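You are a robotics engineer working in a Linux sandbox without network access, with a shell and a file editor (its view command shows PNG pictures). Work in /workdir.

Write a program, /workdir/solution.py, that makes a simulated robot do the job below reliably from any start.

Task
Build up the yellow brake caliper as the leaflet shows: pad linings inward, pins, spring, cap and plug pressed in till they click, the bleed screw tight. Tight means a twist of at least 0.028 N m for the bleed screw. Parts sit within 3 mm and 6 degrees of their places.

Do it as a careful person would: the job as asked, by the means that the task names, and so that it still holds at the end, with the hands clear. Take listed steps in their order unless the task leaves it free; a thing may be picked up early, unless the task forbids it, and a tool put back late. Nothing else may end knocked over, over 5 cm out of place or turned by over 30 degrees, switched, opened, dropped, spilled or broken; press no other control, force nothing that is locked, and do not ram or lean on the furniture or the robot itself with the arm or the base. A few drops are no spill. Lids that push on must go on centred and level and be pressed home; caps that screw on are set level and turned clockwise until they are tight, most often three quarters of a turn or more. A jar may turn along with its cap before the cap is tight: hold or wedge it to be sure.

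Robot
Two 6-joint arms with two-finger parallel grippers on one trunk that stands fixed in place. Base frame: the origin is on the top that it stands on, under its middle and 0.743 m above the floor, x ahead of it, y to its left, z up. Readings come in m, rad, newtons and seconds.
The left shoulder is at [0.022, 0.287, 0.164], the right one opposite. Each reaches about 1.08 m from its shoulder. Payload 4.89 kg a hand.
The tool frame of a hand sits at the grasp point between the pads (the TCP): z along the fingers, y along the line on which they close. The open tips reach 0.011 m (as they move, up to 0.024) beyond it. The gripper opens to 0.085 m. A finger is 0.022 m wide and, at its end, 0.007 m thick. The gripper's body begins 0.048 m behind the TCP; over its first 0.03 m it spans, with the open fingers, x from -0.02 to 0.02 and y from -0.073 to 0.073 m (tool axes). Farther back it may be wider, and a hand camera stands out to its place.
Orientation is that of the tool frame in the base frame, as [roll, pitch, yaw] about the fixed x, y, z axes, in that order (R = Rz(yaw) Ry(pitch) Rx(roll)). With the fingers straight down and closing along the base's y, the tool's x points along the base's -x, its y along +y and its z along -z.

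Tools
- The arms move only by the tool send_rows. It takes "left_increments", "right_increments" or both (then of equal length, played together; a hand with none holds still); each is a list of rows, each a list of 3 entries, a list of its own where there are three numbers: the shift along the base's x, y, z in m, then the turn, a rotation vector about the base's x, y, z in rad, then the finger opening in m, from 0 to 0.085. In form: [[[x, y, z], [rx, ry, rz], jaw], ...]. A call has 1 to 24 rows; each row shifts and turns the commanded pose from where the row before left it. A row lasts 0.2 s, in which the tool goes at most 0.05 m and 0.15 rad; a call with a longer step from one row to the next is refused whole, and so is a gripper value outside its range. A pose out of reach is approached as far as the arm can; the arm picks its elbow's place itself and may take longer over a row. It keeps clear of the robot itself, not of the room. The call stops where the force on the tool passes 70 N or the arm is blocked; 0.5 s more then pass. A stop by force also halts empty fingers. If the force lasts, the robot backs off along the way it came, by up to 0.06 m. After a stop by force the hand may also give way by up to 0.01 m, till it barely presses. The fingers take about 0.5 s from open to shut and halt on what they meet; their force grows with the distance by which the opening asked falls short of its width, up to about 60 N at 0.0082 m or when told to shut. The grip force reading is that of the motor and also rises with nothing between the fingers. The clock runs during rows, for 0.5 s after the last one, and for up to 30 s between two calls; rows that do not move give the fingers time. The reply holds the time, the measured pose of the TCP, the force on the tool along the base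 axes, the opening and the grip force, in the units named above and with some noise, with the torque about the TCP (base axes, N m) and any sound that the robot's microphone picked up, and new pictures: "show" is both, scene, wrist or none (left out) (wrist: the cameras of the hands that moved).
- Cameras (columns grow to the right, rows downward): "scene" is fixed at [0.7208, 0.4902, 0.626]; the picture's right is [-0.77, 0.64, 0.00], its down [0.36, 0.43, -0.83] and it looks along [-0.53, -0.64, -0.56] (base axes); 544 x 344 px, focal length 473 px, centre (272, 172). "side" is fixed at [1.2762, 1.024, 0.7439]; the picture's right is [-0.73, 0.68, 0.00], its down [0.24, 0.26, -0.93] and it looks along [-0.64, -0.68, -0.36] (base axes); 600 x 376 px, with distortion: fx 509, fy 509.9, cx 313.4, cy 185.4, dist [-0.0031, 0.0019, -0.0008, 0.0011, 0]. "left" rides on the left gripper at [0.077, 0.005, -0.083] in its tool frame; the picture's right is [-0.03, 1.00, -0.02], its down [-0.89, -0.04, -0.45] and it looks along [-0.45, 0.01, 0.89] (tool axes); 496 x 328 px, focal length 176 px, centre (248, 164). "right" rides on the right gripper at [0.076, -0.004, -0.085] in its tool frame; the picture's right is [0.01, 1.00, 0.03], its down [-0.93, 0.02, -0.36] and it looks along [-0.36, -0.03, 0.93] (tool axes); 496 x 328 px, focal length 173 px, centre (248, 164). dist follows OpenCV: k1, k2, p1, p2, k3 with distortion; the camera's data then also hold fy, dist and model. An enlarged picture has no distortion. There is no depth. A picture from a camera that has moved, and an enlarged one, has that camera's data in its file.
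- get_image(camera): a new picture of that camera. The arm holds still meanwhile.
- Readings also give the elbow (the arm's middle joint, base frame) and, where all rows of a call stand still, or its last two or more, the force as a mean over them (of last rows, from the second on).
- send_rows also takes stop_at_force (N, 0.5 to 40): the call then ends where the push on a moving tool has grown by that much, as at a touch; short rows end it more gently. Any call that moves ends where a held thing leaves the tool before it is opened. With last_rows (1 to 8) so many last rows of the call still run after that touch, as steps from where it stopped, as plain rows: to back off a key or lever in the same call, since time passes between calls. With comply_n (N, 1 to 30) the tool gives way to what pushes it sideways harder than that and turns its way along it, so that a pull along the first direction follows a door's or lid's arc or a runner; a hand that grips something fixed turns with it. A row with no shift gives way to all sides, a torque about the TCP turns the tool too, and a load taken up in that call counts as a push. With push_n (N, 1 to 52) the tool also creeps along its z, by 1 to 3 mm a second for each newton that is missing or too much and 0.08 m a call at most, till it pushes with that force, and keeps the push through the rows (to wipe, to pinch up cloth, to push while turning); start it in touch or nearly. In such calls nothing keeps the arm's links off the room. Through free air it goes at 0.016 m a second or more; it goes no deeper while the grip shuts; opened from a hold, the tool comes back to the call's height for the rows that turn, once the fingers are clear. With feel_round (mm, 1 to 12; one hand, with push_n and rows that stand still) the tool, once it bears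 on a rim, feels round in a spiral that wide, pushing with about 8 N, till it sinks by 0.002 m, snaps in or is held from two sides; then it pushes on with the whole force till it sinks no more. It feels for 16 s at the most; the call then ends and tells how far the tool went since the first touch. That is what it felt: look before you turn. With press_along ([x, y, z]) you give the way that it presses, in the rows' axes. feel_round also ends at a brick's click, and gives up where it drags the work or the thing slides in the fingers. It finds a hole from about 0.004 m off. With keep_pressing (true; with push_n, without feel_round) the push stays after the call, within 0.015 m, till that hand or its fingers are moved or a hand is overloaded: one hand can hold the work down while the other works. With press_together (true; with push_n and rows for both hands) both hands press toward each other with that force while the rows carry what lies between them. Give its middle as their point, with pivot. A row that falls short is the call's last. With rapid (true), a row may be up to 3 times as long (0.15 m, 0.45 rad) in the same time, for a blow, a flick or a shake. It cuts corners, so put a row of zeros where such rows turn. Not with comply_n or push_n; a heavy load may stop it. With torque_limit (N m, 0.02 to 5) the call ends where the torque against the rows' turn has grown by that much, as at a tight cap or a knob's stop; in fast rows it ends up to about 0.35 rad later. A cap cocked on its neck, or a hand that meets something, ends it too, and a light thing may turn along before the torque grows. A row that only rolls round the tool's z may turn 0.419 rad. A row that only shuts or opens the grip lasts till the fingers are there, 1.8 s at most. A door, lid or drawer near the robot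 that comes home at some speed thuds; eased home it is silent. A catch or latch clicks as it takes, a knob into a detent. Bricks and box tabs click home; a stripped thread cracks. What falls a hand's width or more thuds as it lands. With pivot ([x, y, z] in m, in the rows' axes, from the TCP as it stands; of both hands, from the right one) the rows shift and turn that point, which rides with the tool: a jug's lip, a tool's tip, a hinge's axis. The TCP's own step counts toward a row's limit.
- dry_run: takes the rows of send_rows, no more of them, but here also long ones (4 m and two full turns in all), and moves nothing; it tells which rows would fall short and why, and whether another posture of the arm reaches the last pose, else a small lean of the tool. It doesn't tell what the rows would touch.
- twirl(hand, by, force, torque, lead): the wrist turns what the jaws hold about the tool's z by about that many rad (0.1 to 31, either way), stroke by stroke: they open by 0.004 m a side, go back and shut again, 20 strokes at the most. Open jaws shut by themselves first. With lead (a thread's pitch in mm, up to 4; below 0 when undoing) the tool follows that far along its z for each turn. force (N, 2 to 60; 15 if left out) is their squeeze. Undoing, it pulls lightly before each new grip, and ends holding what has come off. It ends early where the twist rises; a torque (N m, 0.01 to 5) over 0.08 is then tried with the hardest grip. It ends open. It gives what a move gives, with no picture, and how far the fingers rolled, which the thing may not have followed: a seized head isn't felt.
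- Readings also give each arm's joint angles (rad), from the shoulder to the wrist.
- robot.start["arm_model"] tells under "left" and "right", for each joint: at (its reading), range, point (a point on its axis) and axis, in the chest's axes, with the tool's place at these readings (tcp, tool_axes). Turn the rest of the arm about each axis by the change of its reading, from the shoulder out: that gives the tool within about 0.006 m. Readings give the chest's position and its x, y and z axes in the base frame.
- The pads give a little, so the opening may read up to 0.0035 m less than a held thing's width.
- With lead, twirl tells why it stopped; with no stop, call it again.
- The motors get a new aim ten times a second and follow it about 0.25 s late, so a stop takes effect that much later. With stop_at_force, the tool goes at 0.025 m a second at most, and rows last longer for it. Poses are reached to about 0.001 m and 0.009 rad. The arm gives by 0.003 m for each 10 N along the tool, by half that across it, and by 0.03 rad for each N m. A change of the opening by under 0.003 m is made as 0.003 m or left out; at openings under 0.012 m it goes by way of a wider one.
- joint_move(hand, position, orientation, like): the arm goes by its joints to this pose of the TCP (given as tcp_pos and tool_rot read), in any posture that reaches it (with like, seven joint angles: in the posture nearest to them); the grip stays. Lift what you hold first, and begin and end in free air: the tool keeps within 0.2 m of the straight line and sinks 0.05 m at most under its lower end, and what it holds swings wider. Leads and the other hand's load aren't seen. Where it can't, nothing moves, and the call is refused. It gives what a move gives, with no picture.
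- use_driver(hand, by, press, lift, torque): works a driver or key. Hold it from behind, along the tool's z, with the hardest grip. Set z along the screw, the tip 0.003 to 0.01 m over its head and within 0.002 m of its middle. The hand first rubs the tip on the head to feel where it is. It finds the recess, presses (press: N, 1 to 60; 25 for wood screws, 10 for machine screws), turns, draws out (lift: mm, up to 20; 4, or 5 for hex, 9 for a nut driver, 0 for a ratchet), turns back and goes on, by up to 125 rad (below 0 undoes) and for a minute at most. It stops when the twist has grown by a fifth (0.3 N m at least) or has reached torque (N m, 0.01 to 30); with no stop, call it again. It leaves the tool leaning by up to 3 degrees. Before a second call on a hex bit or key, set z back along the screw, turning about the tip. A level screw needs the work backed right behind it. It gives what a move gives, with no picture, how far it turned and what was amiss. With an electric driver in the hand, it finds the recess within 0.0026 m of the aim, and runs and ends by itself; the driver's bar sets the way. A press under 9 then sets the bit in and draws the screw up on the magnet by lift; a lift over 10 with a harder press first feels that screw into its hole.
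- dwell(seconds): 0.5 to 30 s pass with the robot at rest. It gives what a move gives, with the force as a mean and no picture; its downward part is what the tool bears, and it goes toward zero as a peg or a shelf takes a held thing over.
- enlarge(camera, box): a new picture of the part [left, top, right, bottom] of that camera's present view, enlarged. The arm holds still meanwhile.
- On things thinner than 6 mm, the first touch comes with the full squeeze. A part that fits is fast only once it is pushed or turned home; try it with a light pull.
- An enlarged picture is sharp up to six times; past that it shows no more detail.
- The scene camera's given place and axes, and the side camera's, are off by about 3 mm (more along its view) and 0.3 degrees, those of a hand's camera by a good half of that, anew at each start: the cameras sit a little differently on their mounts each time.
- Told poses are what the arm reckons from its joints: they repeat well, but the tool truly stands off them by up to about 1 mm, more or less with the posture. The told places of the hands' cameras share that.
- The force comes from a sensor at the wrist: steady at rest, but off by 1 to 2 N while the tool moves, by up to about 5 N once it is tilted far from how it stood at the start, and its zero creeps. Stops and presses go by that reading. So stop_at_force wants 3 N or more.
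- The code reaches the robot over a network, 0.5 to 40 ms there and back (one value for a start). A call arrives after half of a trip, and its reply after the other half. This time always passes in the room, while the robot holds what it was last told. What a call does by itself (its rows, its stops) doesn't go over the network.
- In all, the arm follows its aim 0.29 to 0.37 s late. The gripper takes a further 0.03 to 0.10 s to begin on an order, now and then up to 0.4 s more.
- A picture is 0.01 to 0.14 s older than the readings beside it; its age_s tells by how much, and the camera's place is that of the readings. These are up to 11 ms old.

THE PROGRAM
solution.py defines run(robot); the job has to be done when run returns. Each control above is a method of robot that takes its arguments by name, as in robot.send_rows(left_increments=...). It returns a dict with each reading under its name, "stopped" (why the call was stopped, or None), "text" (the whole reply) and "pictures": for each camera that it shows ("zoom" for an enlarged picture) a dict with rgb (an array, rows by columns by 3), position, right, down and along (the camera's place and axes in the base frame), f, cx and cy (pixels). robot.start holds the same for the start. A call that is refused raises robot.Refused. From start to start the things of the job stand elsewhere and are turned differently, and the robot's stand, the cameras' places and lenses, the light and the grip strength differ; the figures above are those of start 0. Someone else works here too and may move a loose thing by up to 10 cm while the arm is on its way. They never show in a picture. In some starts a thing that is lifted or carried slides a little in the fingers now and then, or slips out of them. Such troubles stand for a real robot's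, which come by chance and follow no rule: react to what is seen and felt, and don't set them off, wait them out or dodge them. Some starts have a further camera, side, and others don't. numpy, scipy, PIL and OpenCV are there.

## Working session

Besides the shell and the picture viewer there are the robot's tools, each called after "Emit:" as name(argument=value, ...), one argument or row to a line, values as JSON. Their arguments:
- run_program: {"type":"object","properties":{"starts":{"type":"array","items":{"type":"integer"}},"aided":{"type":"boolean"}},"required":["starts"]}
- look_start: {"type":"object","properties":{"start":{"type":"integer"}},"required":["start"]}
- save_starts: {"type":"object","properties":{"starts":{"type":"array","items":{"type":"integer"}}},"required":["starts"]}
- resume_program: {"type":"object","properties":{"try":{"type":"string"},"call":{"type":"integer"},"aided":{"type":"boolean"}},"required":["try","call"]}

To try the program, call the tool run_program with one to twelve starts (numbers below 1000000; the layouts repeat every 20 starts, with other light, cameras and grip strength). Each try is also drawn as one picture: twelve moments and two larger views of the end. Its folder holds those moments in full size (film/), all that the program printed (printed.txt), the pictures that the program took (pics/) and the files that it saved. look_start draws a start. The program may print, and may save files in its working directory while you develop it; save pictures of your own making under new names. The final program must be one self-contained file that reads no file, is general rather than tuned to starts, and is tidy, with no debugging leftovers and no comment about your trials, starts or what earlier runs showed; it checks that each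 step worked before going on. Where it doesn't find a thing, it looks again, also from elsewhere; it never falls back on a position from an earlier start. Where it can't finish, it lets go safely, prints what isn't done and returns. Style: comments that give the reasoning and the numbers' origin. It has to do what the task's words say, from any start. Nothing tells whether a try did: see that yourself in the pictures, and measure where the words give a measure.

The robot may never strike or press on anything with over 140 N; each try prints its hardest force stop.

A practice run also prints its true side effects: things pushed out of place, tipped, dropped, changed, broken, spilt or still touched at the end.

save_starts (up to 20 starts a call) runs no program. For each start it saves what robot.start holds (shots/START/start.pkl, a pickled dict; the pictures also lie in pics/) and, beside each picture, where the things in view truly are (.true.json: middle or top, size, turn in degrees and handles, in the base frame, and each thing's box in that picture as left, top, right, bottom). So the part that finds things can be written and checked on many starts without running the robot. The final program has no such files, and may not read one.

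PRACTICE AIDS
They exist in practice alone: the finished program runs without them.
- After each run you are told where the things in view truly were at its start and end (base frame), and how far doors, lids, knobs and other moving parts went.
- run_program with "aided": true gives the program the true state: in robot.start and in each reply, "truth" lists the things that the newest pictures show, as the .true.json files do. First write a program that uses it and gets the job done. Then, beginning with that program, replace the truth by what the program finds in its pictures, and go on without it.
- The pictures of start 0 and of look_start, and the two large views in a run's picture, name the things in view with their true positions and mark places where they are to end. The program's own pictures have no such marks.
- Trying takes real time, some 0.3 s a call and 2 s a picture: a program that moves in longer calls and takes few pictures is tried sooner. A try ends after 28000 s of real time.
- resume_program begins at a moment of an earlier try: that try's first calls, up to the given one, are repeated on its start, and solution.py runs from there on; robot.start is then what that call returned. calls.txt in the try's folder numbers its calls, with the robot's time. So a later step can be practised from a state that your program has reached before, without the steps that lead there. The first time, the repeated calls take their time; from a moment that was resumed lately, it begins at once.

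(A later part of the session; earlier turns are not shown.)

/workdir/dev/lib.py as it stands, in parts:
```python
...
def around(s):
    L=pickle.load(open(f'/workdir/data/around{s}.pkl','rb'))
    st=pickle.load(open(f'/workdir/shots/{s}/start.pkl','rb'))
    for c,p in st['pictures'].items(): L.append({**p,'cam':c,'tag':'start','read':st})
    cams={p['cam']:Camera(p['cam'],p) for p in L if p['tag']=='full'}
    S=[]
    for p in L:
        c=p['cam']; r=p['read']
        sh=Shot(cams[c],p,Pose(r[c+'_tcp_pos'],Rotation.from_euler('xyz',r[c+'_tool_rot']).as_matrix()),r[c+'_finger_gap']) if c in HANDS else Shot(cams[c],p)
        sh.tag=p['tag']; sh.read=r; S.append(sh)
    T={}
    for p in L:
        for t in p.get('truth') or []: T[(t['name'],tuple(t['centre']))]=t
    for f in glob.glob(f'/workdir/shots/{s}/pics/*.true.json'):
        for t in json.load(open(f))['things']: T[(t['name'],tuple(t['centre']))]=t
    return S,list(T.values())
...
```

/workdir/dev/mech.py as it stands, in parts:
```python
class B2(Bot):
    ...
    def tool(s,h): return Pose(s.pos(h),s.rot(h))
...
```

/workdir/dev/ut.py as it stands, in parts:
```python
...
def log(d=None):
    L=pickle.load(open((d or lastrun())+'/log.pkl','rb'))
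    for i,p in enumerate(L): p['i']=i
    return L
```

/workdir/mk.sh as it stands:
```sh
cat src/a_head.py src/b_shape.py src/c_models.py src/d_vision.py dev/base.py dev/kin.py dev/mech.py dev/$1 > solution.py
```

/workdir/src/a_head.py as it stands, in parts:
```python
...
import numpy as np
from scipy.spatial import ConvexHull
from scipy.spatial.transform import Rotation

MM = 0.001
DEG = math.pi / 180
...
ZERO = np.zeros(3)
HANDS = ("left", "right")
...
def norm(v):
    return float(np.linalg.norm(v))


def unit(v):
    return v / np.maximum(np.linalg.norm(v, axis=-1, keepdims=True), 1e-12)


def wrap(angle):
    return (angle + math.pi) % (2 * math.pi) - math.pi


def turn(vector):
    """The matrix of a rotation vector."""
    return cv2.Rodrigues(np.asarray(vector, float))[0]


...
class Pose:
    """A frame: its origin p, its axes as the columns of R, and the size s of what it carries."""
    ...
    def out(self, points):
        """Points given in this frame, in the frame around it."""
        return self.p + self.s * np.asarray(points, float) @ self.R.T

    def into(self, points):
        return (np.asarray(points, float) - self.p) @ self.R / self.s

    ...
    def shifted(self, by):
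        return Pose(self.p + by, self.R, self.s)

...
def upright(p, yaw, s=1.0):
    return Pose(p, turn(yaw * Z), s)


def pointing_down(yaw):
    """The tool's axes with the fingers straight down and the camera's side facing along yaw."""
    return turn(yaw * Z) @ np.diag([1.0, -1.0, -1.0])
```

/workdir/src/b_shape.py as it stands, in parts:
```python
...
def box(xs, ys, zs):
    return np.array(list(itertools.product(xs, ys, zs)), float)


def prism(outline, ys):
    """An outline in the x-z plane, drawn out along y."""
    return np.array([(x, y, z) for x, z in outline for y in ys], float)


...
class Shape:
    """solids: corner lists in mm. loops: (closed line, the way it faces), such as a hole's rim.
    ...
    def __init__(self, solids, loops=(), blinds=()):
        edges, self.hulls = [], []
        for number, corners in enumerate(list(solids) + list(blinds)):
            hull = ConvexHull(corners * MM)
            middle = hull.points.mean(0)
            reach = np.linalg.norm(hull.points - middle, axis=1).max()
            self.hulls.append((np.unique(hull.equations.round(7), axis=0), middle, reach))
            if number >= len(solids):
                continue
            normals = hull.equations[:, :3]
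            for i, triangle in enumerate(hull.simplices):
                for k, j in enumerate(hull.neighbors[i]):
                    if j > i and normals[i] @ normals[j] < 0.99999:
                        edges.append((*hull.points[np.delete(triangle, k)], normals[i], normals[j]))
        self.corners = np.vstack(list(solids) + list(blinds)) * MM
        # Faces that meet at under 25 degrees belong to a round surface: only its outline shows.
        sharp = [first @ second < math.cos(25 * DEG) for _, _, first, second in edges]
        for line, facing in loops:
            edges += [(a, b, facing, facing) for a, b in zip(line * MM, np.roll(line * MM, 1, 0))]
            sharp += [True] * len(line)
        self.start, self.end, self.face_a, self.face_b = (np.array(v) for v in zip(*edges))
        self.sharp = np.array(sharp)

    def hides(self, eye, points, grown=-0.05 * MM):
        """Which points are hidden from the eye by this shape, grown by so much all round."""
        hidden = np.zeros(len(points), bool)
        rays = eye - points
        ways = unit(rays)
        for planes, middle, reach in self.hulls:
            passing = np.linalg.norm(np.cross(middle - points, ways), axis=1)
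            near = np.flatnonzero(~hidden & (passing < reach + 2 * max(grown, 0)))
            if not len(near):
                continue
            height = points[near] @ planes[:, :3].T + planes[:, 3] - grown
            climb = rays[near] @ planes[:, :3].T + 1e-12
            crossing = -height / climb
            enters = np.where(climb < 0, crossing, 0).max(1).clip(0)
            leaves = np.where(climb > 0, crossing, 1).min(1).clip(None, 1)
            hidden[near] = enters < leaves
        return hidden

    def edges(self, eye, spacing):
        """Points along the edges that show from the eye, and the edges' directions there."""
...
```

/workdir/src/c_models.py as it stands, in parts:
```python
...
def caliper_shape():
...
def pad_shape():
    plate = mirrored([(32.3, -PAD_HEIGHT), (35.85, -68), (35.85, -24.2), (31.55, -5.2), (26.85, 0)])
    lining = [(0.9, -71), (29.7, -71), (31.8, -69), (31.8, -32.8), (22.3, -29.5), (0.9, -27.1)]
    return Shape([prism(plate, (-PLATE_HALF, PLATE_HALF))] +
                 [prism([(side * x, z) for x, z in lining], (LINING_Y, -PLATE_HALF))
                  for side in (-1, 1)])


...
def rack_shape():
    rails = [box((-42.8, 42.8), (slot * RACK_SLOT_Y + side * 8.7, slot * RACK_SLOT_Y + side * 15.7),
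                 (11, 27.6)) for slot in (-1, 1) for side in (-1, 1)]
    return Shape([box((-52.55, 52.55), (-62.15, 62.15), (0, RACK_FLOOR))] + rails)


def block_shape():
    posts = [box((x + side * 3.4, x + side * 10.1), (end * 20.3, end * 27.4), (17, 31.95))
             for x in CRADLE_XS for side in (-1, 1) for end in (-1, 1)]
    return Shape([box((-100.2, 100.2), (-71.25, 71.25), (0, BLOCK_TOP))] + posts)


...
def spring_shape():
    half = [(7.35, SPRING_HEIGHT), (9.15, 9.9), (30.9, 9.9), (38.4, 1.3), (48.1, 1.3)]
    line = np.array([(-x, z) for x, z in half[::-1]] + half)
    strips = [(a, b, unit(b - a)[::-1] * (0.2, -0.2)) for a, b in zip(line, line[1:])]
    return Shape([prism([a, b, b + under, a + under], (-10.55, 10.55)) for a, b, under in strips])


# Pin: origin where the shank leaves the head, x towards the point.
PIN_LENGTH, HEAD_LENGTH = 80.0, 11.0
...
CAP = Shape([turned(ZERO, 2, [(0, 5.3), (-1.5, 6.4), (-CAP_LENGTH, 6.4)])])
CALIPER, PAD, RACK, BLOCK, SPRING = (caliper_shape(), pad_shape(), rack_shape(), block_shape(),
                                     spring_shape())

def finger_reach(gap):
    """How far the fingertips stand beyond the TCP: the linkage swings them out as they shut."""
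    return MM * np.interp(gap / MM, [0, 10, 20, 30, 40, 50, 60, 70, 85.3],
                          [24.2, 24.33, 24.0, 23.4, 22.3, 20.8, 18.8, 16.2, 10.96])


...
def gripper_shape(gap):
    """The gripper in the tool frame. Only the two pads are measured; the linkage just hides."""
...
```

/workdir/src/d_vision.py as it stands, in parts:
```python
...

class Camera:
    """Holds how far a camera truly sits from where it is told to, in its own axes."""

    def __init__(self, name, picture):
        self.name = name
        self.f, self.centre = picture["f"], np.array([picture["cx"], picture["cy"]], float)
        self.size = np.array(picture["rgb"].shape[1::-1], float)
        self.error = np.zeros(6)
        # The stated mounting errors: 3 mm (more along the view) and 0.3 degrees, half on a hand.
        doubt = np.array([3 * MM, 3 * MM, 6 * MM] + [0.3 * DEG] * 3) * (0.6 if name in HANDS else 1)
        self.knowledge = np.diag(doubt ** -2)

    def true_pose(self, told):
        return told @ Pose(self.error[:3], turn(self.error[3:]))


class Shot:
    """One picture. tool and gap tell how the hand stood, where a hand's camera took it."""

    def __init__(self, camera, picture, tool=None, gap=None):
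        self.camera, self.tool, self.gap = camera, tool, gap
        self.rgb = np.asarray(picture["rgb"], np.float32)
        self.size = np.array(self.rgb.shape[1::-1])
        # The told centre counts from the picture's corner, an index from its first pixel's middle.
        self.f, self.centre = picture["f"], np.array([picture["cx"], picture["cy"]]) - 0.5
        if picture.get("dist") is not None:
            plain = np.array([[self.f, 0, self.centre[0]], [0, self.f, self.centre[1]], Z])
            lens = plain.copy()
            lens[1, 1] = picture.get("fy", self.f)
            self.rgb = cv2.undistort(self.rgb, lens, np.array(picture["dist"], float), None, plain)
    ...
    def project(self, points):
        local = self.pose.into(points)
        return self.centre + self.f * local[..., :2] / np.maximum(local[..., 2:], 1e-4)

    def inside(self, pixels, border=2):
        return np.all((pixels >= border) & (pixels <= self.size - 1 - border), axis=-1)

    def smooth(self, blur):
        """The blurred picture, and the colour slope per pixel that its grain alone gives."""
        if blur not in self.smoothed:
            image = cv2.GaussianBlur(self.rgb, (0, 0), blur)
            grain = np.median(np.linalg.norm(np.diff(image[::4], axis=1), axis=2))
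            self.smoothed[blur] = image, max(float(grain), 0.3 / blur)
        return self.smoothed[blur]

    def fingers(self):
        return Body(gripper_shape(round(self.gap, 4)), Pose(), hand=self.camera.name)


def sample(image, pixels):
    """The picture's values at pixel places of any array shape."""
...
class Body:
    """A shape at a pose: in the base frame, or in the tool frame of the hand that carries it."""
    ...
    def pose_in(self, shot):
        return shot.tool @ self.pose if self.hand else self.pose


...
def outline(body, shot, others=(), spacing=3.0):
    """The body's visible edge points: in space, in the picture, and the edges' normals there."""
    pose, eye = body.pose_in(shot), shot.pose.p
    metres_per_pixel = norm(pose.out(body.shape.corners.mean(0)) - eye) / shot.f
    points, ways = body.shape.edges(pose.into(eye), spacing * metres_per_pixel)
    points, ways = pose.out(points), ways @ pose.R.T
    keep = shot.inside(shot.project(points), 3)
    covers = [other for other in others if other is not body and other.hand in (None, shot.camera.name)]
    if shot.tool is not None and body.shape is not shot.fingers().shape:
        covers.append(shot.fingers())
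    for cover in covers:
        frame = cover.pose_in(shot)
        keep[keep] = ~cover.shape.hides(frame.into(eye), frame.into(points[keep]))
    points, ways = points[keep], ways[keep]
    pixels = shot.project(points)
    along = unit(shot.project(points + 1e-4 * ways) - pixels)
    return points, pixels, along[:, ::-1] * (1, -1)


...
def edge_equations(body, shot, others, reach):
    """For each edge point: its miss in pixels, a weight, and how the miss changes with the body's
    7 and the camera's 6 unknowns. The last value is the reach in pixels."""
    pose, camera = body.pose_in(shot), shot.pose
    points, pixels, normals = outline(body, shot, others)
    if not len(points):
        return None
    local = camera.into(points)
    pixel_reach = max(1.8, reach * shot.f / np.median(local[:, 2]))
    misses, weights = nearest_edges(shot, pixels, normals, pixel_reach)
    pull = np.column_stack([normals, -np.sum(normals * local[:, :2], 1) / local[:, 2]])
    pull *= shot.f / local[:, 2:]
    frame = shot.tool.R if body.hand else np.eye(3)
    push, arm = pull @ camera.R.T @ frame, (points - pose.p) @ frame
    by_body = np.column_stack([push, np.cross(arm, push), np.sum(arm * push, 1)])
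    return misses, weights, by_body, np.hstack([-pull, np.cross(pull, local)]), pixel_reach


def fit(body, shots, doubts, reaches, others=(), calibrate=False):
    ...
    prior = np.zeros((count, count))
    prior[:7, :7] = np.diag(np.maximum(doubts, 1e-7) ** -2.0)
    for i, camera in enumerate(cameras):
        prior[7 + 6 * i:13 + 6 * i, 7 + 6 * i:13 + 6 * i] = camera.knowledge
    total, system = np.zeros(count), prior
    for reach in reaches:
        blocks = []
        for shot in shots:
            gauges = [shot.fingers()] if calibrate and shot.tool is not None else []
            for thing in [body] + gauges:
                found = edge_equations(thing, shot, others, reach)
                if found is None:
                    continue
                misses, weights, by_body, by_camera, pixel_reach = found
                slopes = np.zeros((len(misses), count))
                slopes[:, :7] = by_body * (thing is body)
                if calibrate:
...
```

View /workdir/v/m.png

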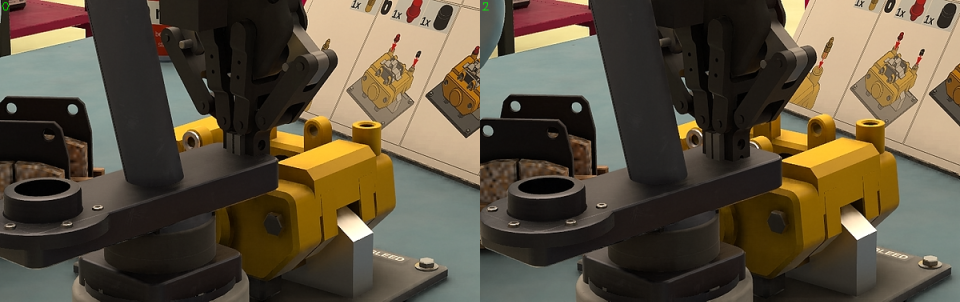

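```bash
cd /workdir && git init -q . 2>/dev/null; printf 'runs\nshots\ndata\nv\npics\nstart0\n*.pkl\n__pycache__\n' > .gitignore; git add -A >/dev/null 2>&1; git commit -qm base >/dev/null 2>&1
python3 - <<'E'
import re
s=open('src/b_shape.py').read()
s=s.replace("""        edges, self.hulls = [], []
""","""        edges, self.hulls, self.triangles = [], [], []
""").replace("""            if number >= len(solids):
""","""            self.triangles += list(hull.points[hull.simplices])
            if number >= len(solids):
""")
s=s.replace('''    def hides(self, eye, points''','''    @functools.cached_property
    def skin(self):
        """Points all over the surface, about 4 mm apart: what the arms have to keep clear of."""
        points = []
        for a, b, c in self.triangles:
            u, v = (np.linspace(0, 1, 2 + int(norm(side) / (3 * MM))) for side in (b - a, c - a))
            u, v = (w.reshape(-1, 1) for w in np.meshgrid(u, v))
            points.append((a + u * (b - a) + v * (c - a))[(u + v)[:, 0] <= 1.001])
        points = np.vstack(points)
        return points[np.unique((points / (4 * MM)).round(), axis=0, return_index=True)[1]]

    def hides(self, eye, points''')
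open('src/b_shape.py','w').write(s)
s=open('src/c_models.py').read()
s=s.replace('''# Pin: origin where''','''def leaflet_shape():
    """Origin under the middle; the printed board leans back by 30 degrees, towards +y."""
    board = prism([(-90.5, 0), (-87.5, 0), (55, 249), (53, 250)], (-197.5, 197.5))
    ribs = [prism([(-86, 2), (75, 2), (8, 166)], (x - 1, x + 1)) for x in (-118, 118)]
    base = box((-88, 90.5), (-197.5, 197.5), (0, 2))
    return Shape([solid[:, [1, 0, 2]] for solid in (board, base)],
                 blinds=[rib[:, [1, 0, 2]] for rib in ribs])


# Pin: origin where''')
s=s.replace('''CALIPER, PAD, RACK, BLOCK, SPRING = (caliper_shape(), pad_shape(), rack_shape(), block_shape(),
                                     spring_shape())''','''CALIPER, PAD, SPRING = caliper_shape(), pad_shape(), spring_shape()
RACK, BLOCK, LEAFLET = rack_shape(), block_shape(), leaflet_shape()''')
open('src/c_models.py','w').write(s)
E
git mv src/d_vision.py src/e_vision.py 2>/dev/null || mv src/d_vision.py src/e_vision.py
cat > src/d_arm.py <<'E'
# ---------------------------------------------------------------------------------------------
# The arms as strings of balls. Lengths are from the robot's arm model, girths from pictures with
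# some 15 mm added; the left arm is the mirror image of the right one.
# ---------------------------------------------------------------------------------------------

SHOULDER = np.array([0.06, -0.42, 0.164])
UPPER_ARM, FOREARM, WRIST_SIDE, WRIST_LINK, TOOL_LENGTH = 0.425, 0.392, 0.134, 0.1, 0.242
MIRROR = {"right": np.array([1, 1, 1]), "left": np.array([1, -1, 1])}
# Swing, lift, elbow and roll, each a little short of its stop.
LOWEST, HIGHEST = np.array([-2.9, -1.6, 0.15, -2.98]), np.array([2.9, 1.9, 2.82, 2.98])


def string(start, end, radius):
    """Balls (x, y, z, radius) that overlap along a line."""
    count = 2 + int(norm(np.subtract(end, start)) / (0.6 * radius))
    return np.column_stack([np.linspace(start, end, count), np.full(count, radius)])


# The mast between the arms, as the robot's own guard has it: foot, leaning pole and head.
MAST = np.vstack([string(0.02 * Z, 0.04 * Z, 0.05), string(0.08 * Z, (-0.17, 0, 0.8), 0.03),
                  [(-0.12, 0, 0.85, 0.11)]])


@functools.lru_cache(maxsize=None)
def hand_balls(gap):
    """In the tool frame: the camera with its bracket and the gripper's body, then the fingers."""
    half, tip = gap / MM / 2, finger_reach(gap) / MM
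    body = [(85, 0, -97, 28), (55, 0, -120, 20), (-30, 0, -110, 20), (0, 0, -100, 38)]
    finger = [(0, 30, -75, 28), (0, 46 + half / 5, -55, 20), (0, half + 22, tip - 60, 18),
              (0, half + 12, tip - 40, 14), (0, half + 7, tip - 25, 10)]
    finger += [(x * side, half + y, tip - z, radius) for side in (-1, 1)
               for x, y, z, radius in ((4, 7, 12, 7), (6, 3.3, 4, 3.5))]
    return MM * np.array(body + finger + [(x, -y, z, radius) for x, y, z, radius in finger])


class Posture:
    """How an arm stands, elbow up, with its tool at a pose. reached is False where it cannot."""

    def __init__(self, hand, tool):
        self.hand, self.tool = hand, tool
        mirror = MIRROR[hand]
        across, along = tool.R[:, 0] * mirror, tool.R[:, 2] * mirror
        wrist = tool.p * mirror - TOOL_LENGTH * along - SHOULDER
        spread = math.hypot(wrist[0], wrist[1])
        self.swing = math.atan2(wrist[1], wrist[0]) - math.asin(min(1, WRIST_SIDE / (spread + 1e-9)))
        ahead = np.array([math.cos(self.swing), math.sin(self.swing), 0])
        aside = np.array([-ahead[1], ahead[0], 0])
        link = unit(np.cross(along, aside))
        self.roll = math.atan2(np.cross(across, link) @ along, -link @ across)
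        far = wrist - WRIST_LINK * link - WRIST_SIDE * aside
        bend = (far @ far - UPPER_ARM ** 2 - FOREARM ** 2) / (2 * UPPER_ARM * FOREARM)
        bend = math.acos(min(1, max(-1, bend)))
        lift = math.atan2(far @ ahead, far[2]) - math.atan2(
            FOREARM * math.sin(bend), UPPER_ARM + FOREARM * math.cos(bend))
        angles = np.array([self.swing, lift, bend, self.roll])
        self.reached = (spread > WRIST_SIDE + 0.02 and abs(along @ aside) < 0.95
                        and bool(np.all((angles > LOWEST) & (angles < HIGHEST))))
        up = math.sin(lift) * ahead + math.cos(lift) * Z
        self.limbs = [[(-0.13 * Z, ZERO, 0.07), (0.138 * aside - 0.017 * up, 0.138 * aside + 0.43 * up, 0.075)],
                      [(UPPER_ARM * up + 0.02 * aside, far, 0.056), (far, far + WRIST_SIDE * aside, 0.05)],
                      [(wrist - 0.115 * link, wrist, 0.05), (wrist - 0.015 * along, wrist + 0.11 * along, 0.045)]]

    @functools.cached_property
    def arm(self):
        """Three groups of balls: base and upper arm, forearm, wrist."""
        return [(np.vstack([string(*limb) for limb in group]) + (*SHOULDER, 0)) * (*MIRROR[self.hand], 1)
                for group in self.limbs]

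    def carried(self, balls):
        """Balls given in the tool frame, in the base frame."""
        return np.column_stack([self.tool.out(balls[:, :3]), balls[:, 3]])


def held_out(hand, swing, reach, height, roll):
    """The pose of a tool that points down, from its arm's swing and roll and its reach and height."""
    p = SHOULDER * (1, 1, 0) + turn(swing * Z) @ (reach, WRIST_SIDE, height)
    return Pose(p * MIRROR[hand], pointing_down((swing + math.pi - roll) * MIRROR[hand][1]))


def bearings(hand, tool):
    """The inverse of held_out; a tool that leans is taken as if it were set upright."""
    x, y, _ = tool.p * MIRROR[hand] - SHOULDER
    reach = math.sqrt(max(x * x + y * y - WRIST_SIDE ** 2, 1e-4))
    swing = math.atan2(y, x) - math.atan2(WRIST_SIDE, reach)
    yaw = math.atan2(tool.R[1, 0] + tool.R[0, 1], tool.R[0, 0] - tool.R[1, 1])
    roll = Posture(hand, tool).roll
    return np.array([swing, reach, tool.p[2], roll + wrap(swing + math.pi - yaw * MIRROR[hand][1] - roll)])


def gaps_between(balls, others):
    """For each ball, the free distance to the nearest of the others."""
    return (cdist(balls[:, :3], others[:, :3]) - others[:, 3]).min(1) - balls[:, 3]


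E
python3 - <<'E'
s=open('/workdir/src/a_head.py').read()
s=s.replace("from scipy.spatial import ConvexHull\n","from scipy.spatial import ConvexHull, cKDTree\nfrom scipy.spatial.distance import cdist\n")
open('/workdir/src/a_head.py','w').write(s)
s=open('/workdir/src/e_vision.py').read()
s=s.replace('''    """One picture. tool and gap tell how the hand stood, where a hand's camera took it."""

    def __init__(self, camera, picture, tool=None, gap=None):
        self.camera, self.tool, self.gap = camera, tool, gap
''','''    """One picture, with how the arms stood when it was taken."""

    def __init__(self, camera, picture, readings):
        self.camera = camera
        self.tools = {hand: tool_pose(readings, hand) for hand in HANDS}
        self.fingers = {hand: Body(gripper_shape(round(readings[f"{hand}_finger_gap"], 4)), Pose(), hand)
                        for hand in HANDS}
        postures = [Posture(hand, self.tools[hand]) for hand in HANDS]
        self.arms = np.vstack([balls * (1, 1, 1, 0.85) for posture in postures for balls in posture.arm] +
                              [posture.carried(hand_balls(0)[:4]) for posture in postures
                               if posture.hand != camera.name])
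''')
s=s.replace('''class Camera:
''','''def tool_pose(readings, hand):
    return Pose(readings[f"{hand}_tcp_pos"],
                Rotation.from_euler("xyz", readings[f"{hand}_tool_rot"]).as_matrix())


class Camera:
''')
s=s.replace('''    def fingers(self):
        return Body(gripper_shape(round(self.gap, 4)), Pose(), hand=self.camera.name)
''','''    def shows(self, points, covers=(), own=None):
        """Which points lie in the picture and are hidden neither by the robot nor by the covers."""
        eye = self.pose.p
        shown = self.inside(self.project(points), 3)
        rays, balls = points[shown] - eye, self.arms[:, :3] - eye
        depths = unit(rays) @ balls.T
        between = (depths > 0) & (depths < np.linalg.norm(rays, axis=1, keepdims=True))
        shown[shown] = ~np.any(between & (np.sum(balls ** 2, 1) - depths ** 2 < self.arms[:, 3] ** 2), 1)
        for cover in (*self.fingers.values(), *covers):
            if cover is not own:
                frame = cover.pose_in(self)
                shown[shown] = ~cover.shape.hides(frame.into(eye), frame.into(points[shown]))
        return shown

    def scale(self, point):
        """Pixels per metre at that point."""
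        return self.f / max(self.pose.into(point)[2], 0.02)
''')
s=s.replace("return shot.tool @ self.pose if self.hand else self.pose","return shot.tools[self.hand] @ self.pose if self.hand else self.pose")
i=s.index("    pose, eye = body.pose_in(shot), shot.pose.p"); j=s.index("    points, ways = points[keep], ways[keep]")
s=s[:i]+'''    pose = body.pose_in(shot)
    points, ways = body.shape.edges(pose.into(shot.pose.p), spacing / shot.scale(pose.out(body.shape.middle)))
    points, ways = pose.out(points), ways @ pose.R.T
    keep = shot.shows(points, others, body)
'''+s[j:]
s=s.replace("frame = shot.tool.R if body.hand","frame = shot.tools[body.hand].R if body.hand")
s=s.replace("gauges = [shot.fingers()] if calibrate and shot.tool is not None else []","gauges = [shot.fingers[shot.camera.name]] if calibrate and shot.camera.name in HANDS else []")
open('/workdir/src/e_vision.py','w').write(s)
s=open('/workdir/src/b_shape.py').read()
s=s.replace('''        # Faces that meet''','''        self.middle = (self.corners.min(0) + self.corners.max(0)) / 2
        self.radius = np.linalg.norm(self.corners - self.middle, axis=1).max()
        # Faces that meet''')
s=s.replace('''        ways = unit(rays)
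''','''        ways = unit(rays)
        if not np.any(np.linalg.norm(np.cross(self.middle - points, ways), axis=1) < self.radius):
            return hidden
''')
open('/workdir/src/b_shape.py','w').write(s)
E
cat > src/f_search.py <<'E'
# ---------------------------------------------------------------------------------------------
# Searching: colour tells roughly where a thing may be, its edges tell whether it is there
# ---------------------------------------------------------------------------------------------

# Ranges of log(blue / red), log(green / red) and log(brightness), wide enough for any camera's cast.
YELLOW = ((-9, -1.2), (-0.8, 0), (3.4, 9))
WOOD = ((-1.15, -0.45), (-0.5, -0.13), (3.9, 9))
PAPER = ((-0.4, 0), (-0.25, 0.08), (4.4, 9))
STEEL = ((-0.35, 0.06), (-0.15, 0.07), (4.2, 9))
BENCH = ((0.04, 0.7), (0.02, 0.5), (3.3, 5.15))
RED = ((-9, -0.7), (-9, -0.7), (3.3, 9))
BLACK = ((-9, 9), (-9, 9), (0, 3.95))
CELL = 6 * MM
BENCH_GRID = np.stack(np.meshgrid(np.arange(-0.45, 0.9, CELL), np.arange(-0.75, 0.75, CELL), [0.0],
                                  indexing="ij"), -1)[:, :, 0]


def likeness(rgb, colour):
    """How well (0..1) pixel values fit a colour's ranges."""
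    red, green, blue = np.moveaxis(np.log(rgb + 4), -1, 0)
    result = 1
    for value, (low, high), soft in zip((blue - red, green - red, np.log(rgb.mean(-1) + 4)), colour,
                                        (0.12, 0.08, 0.3)):
        result = result * (0.5 + np.minimum(value - low, high - value) / soft).clip(0, 1)
    return result


class ColourMap:
    """What several pictures agree on about the colours at some height over the whole bench."""

    def __init__(self, shots, bench):
        self.shots, self.bench = shots, bench
        self.level = functools.cache(self.level)
        self.of = functools.cache(self.of)

    def level(self, height):
        points = BENCH_GRID + (self.bench + height) * Z
        views = []
        for shot in self.shots:
            sparse = points[::3, ::3]
            shown = shot.shows(sparse.reshape(-1, 3)).reshape(sparse.shape[:2])
            # A steep view counts for more: less stands in its way.
            steep = unit(shot.pose.p - sparse)[..., 2].clip(0.2)
            weight = cv2.resize((shown * steep).astype(np.float32), points.shape[1::-1])
            views.append((sample(shot.smooth(0.7)[0], shot.project(points)), weight))
        return views

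    def of(self, colour, height):
        views = self.level(height)
        return sum(likeness(rgb, colour) * weight for rgb, weight in views) / (
            0.1 + sum(weight for _, weight in views))

    def places(self, shape, colour, size, count):
        """The likeliest upright poses of a thing: it has its colour, and the bench shows around it."""
        body = shape.skin[shape.skin[:, 2] > 0.3 * shape.corners[:, 2].max()]
        body = size * body[np.linspace(0, len(body) - 1, 60).astype(int)]
        step = max(0.02, round(body[:, 2].max() / 4, 2))
        angles = np.arange(24) * 15 * DEG
        ring = np.column_stack([np.cos(angles), np.sin(angles), 0 * angles])
        ring *= (size * shape.corners.max(0) + 0.015) / np.abs(ring).max(1, keepdims=True)

        def mean_over(points, tint):
            return np.mean([np.roll(self.of(tint, step * round(z / step)), (-round(x / CELL), -round(y / CELL)), (0, 1))
                            for x, y, z in points], 0)

        scores = np.array([mean_over(body @ turn(yaw * Z).T, colour) *
                           (0.15 + mean_over(ring @ turn(yaw * Z).T, BENCH)) for yaw in angles])
        for _ in range(count):
            yaw, row, column = np.unravel_index(scores.argmax(), scores.shape)
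            place = BENCH_GRID[row, column]
            yield upright(place + self.bench * Z, angles[yaw], size), scores.max()
            scores[:, np.linalg.norm(BENCH_GRID - place, axis=2) < min(0.05, 0.6 * shape.radius)] = 0


@functools.lru_cache(maxsize=32)
def edge_field(shot, blur):
    """Per pixel, the way that the picture's edges run near it, as a vector of twice their angle."""
    image, grain = shot.smooth(0.7)
    down, right = np.gradient(image, axis=(0, 1))
    xx, yy, xy = (np.sum(a * b, 2) for a, b in ((right, right), (down, down), (right, down)))
    field = np.dstack([xx - yy, 2 * xy]) / (xx + yy + (2 * grain + 2) ** 2)[..., None]
    field = cv2.GaussianBlur(field, (0, 0), blur) * math.sqrt(1 + blur ** 2 / 2)
    field[[0, -1]] = field[:, [0, -1]] = 0
    return field


def sweep(shape, poses, shots, reach, step, others=()):
    """Slides each pose over a level grid, so far each way. Returns for each one its best score and
    place, the best first."""
    line = step * np.arange(-round(reach / step), round(reach / step) + 1)
    shifts = box(line, line, [0])
    results = []
    for pose in poses:
        scores = np.zeros(len(shifts))
        for shot in shots:
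            scale = shot.scale(pose.out(shape.middle))
            points, _, normals = outline(Body(shape, pose), shot, others, scale * shape.radius / 7)
            if len(points):
                field = edge_field(shot, 2 ** (round(2 * math.log2(max(0.5, 0.5 * step * scale))) / 2))
                twice = np.column_stack([normals[:, 0] ** 2 - normals[:, 1] ** 2, 2 * normals.prod(1)])
                scores += np.einsum("spk,pk->s", sample(field, shot.project(points + shifts[:, None])), twice)
        results.append((scores.max(), pose.shifted(shifts[scores.argmax()])))
    return sorted(results, key=lambda result: -result[0])


def spun(pose, angles):
    """The pose turned about the vertical by each of the angles, in degrees."""
    return [Pose(pose.p, turn(angle * DEG * Z) @ pose.R, pose.s) for angle in angles]


E
cd dev && python3 - <<'E'
s=open('lib.py').read()
i=s.index("        sh=Shot("); j=s.index("        sh.tag")
s=s[:i]+"        sh=Shot(cams[c],p,r)\n"+s[j:]
open('lib.py','w').write(s)
E
cat > t4.py <<'E'
from lib import *
import time
for s in map(int,sys.argv[1:]):
    S,T=around(s); t0=time.time()
    W=[x for x in S if x.tag in('start','full') and x.camera.name!='side']
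    cm=ColourMap(W,-0.004); out=f'{s:2d} '
    for name,shape,col,size in (('caliper',CALIPER,YELLOW,1),('leaflet',LEAFLET,PAPER,1.05),('small parts block',BLOCK,WOOD,1),('pad rack',RACK,WOOD,1),('pad spring',SPRING,STEEL,1)):
        C=list(cm.places(shape,col,size,6)); t=[t for t in T if t['name']==name]
        if t:
            d=[norm(p.p[:2]-t[0]['centre'][:2]) for p,_ in C]; k=int(np.argmin(d))
            m=1 if name=='leaflet' else 2
            out+=f'| {name[-6:]} #{k} {d[k]*1000:3.0f}mm {wrap(m*(C[k][0].yaw-t[0]["yaw"]*DEG))/m/DEG:4.0f} {C[k][1]:.2f}/{C[k+1 if k==0 else 0][1]:.2f} '
        else: out+=f'| {name[:6]} {C[0][0].p[:2].round(2)} {C[0][0].yaw/DEG:.0f} {C[0][1]:.2f}/{C[1][1]:.2f} '
    print(out,round(time.time()-t0,1),flush=True)
E
(python3 t4.py 0 1 2 3 4 5 6 7 8 9 > /tmp/a.txt 2>&1 & python3 t4.py 10 11 12 13 14 15 16 17 18 19 > /tmp/b.txt 2>&1; wait; cat /tmp/a.txt /tmp/b.txt)
```

```text
 0 | calipe [ 0.17 -0.05] 150 0.38/0.30 | leafle [-0.21 -0.32] -135 0.58/0.57 | small  [0.19 0.18] 105 0.71/0.58 | d rack #2  20mm   86 0.47/0.61 | spring #2  10mm   -9 0.55/0.65  2.4
 1 | calipe [ 0.5  -0.05] -75 0.64/0.45 | eaflet #2 597mm -111 0.54/0.63 |  block #0   2mm   -1 0.61/0.51 | d rack #0   7mm    5 0.50/0.50 | spring #0   4mm    3 0.63/0.55  1.9
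 2 | calipe [ 0.46 -0.14] 90 0.55/0.44 | eaflet #0   5mm    2 0.58/0.52 |  block #0   3mm   -5 0.71/0.60 | d rack #1   3mm    8 0.54/0.55 | spring #0   4mm   -8 0.82/0.74  1.5
 3 | calipe [0.14 0.05] 90 0.41/0.29 | eaflet #4 170mm   -2 0.27/0.31 | small  [ 0.13 -0.19] 30 0.51/0.46 | d rack #0 419mm   67 0.44/0.43 | spring #0   2mm   -4 0.48/0.43  2.1
 4 | calipe [ 0.14 -0.04] 90 0.63/0.47 | leafle [-0.27  0.26] -45 0.57/0.51 | small  [0.09 0.21] -135 0.64/0.48 | d rack #5 419mm  -22 0.39/0.57 | spring #5   2mm   -1 0.59/0.79  2.0
 5 | calipe [ 0.49 -0.13] -90 0.44/0.34 | eaflet #4 608mm  -92 0.60/0.70 |  block #3  25mm   14 0.44/0.52 | d rack #4  11mm   10 0.40/0.49 | spring #0  10mm  -10 0.67/0.61  1.9
 6 | calipe [ 0.14 -0.05] 90 0.66/0.43 | eaflet #4 268mm -180 0.44/0.52 |  block #0   8mm    8 0.52/0.43 | pad ra [ 0.24 -0.25] -90 0.50/0.44 | spring #0   9mm    3 0.76/0.59  1.7
 7 | calipe [ 0.35 -0.03] 120 0.57/0.44 | eaflet #1 475mm  -80 0.66/0.73 |  block #0   2mm   -6 0.59/0.54 | d rack #0   3mm    4 0.64/0.51 | spring #0   1mm    6 0.78/0.69  1.9
 8 | calipe [ 0.49 -0.16] -105 0.61/0.49 | eaflet #0 184mm   96 0.55/0.50 |  block #0   9mm    1 0.62/0.58 | d rack #4   6mm   -4 0.38/0.50 | spring #0  11mm   -9 0.69/0.55  1.8
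 9 | calipe [ 0.44 -0.15] 90 0.60/0.44 | leafle [ 0.19 -0.03] 90 0.62/0.54 |  block #0   2mm    2 0.69/0.59 | d rack #2   4mm    4 0.47/0.51 | spring #0   5mm   -2 0.83/0.73  1.3
10 | calipe [ 0.14 -0.05] 90 0.30/0.22 | leafle [-0.15 -0.53] -15 0.60/0.58 |  block #0   6mm    4 0.62/0.53 | pad ra [0.22 0.21] 15 0.53/0.48 | spring #5  28mm   22 0.58/0.67  2.4
11 | calipe [ 0.49 -0.16] 75 0.59/0.38 | eaflet #1 621mm  -82 0.72/0.76 |  block #0   6mm   10 0.66/0.58 | d rack #1   1mm    5 0.55/0.56 | spring #0   6mm    2 0.79/0.76  2.3
12 | calipe [ 0.47 -0.1 ] 90 0.68/0.47 | eaflet #5 526mm  -13 0.60/0.64 |  block #0   5mm    3 0.66/0.60 | d rack #0   7mm    8 0.60/0.55 | spring #0   4mm   -6 0.84/0.68  1.6
13 | calipe [0.16 0.05] -105 0.60/0.41 | eaflet #4 399mm  164 0.65/0.74 | small  [ 0.1 -0.2] -15 0.64/0.56 | d rack #3   1mm   -2 0.41/0.57 | spring #0   1mm   -2 0.72/0.57  1.7
14 | calipe [ 0.47 -0.02] 90 0.59/0.43 | eaflet #0  16mm    1 0.64/0.57 |  block #0   2mm   -0 0.59/0.52 | d rack #2   5mm    9 0.46/0.53 | spring #0   6mm    4 0.78/0.67  2.0
15 | calipe [ 0.41 -0.11] 90 0.53/0.39 | eaflet #1  13mm    1 0.57/0.65 |  block #0   3mm    0 0.70/0.63 | d rack #1  10mm   -3 0.54/0.60 | spring #0   1mm  -14 0.64/0.63  1.4
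16 | calipe [ 0.49 -0.16] -105 0.63/0.43 | eaflet #5  16mm    0 0.44/0.52 |  block #0   4mm   -2 0.69/0.56 | d rack #0   3mm   -1 0.58/0.53 | spring #0   6mm    3 0.94/0.68  1.5
17 | calipe [ 0.47 -0.1 ] -90 0.35/0.25 | eaflet #4  12mm    4 0.46/0.53 |  block #0   4mm   -1 0.53/0.52 | d rack #4   4mm   -8 0.37/0.43 | spring #0  14mm    9 0.62/0.51  1.5
18 | calipe [ 0.49 -0.14] 90 0.60/0.41 | eaflet #0   7mm   -5 0.58/0.55 |  block #0   7mm    0 0.73/0.59 | d rack #2   2mm    6 0.48/0.55 | spring #0   5mm   -4 0.85/0.66  1.7
19 | calipe [0.15 0.02] -90 0.52/0.29 | eaflet #0 707mm  -70 0.62/0.58 | small  [ 0.09 -0.19] 0 0.69/0.61 | pad ra [ 0.13 -0.19] -30 0.56/0.52 | spring #0   2mm    4 0.83/0.57  1.6
```

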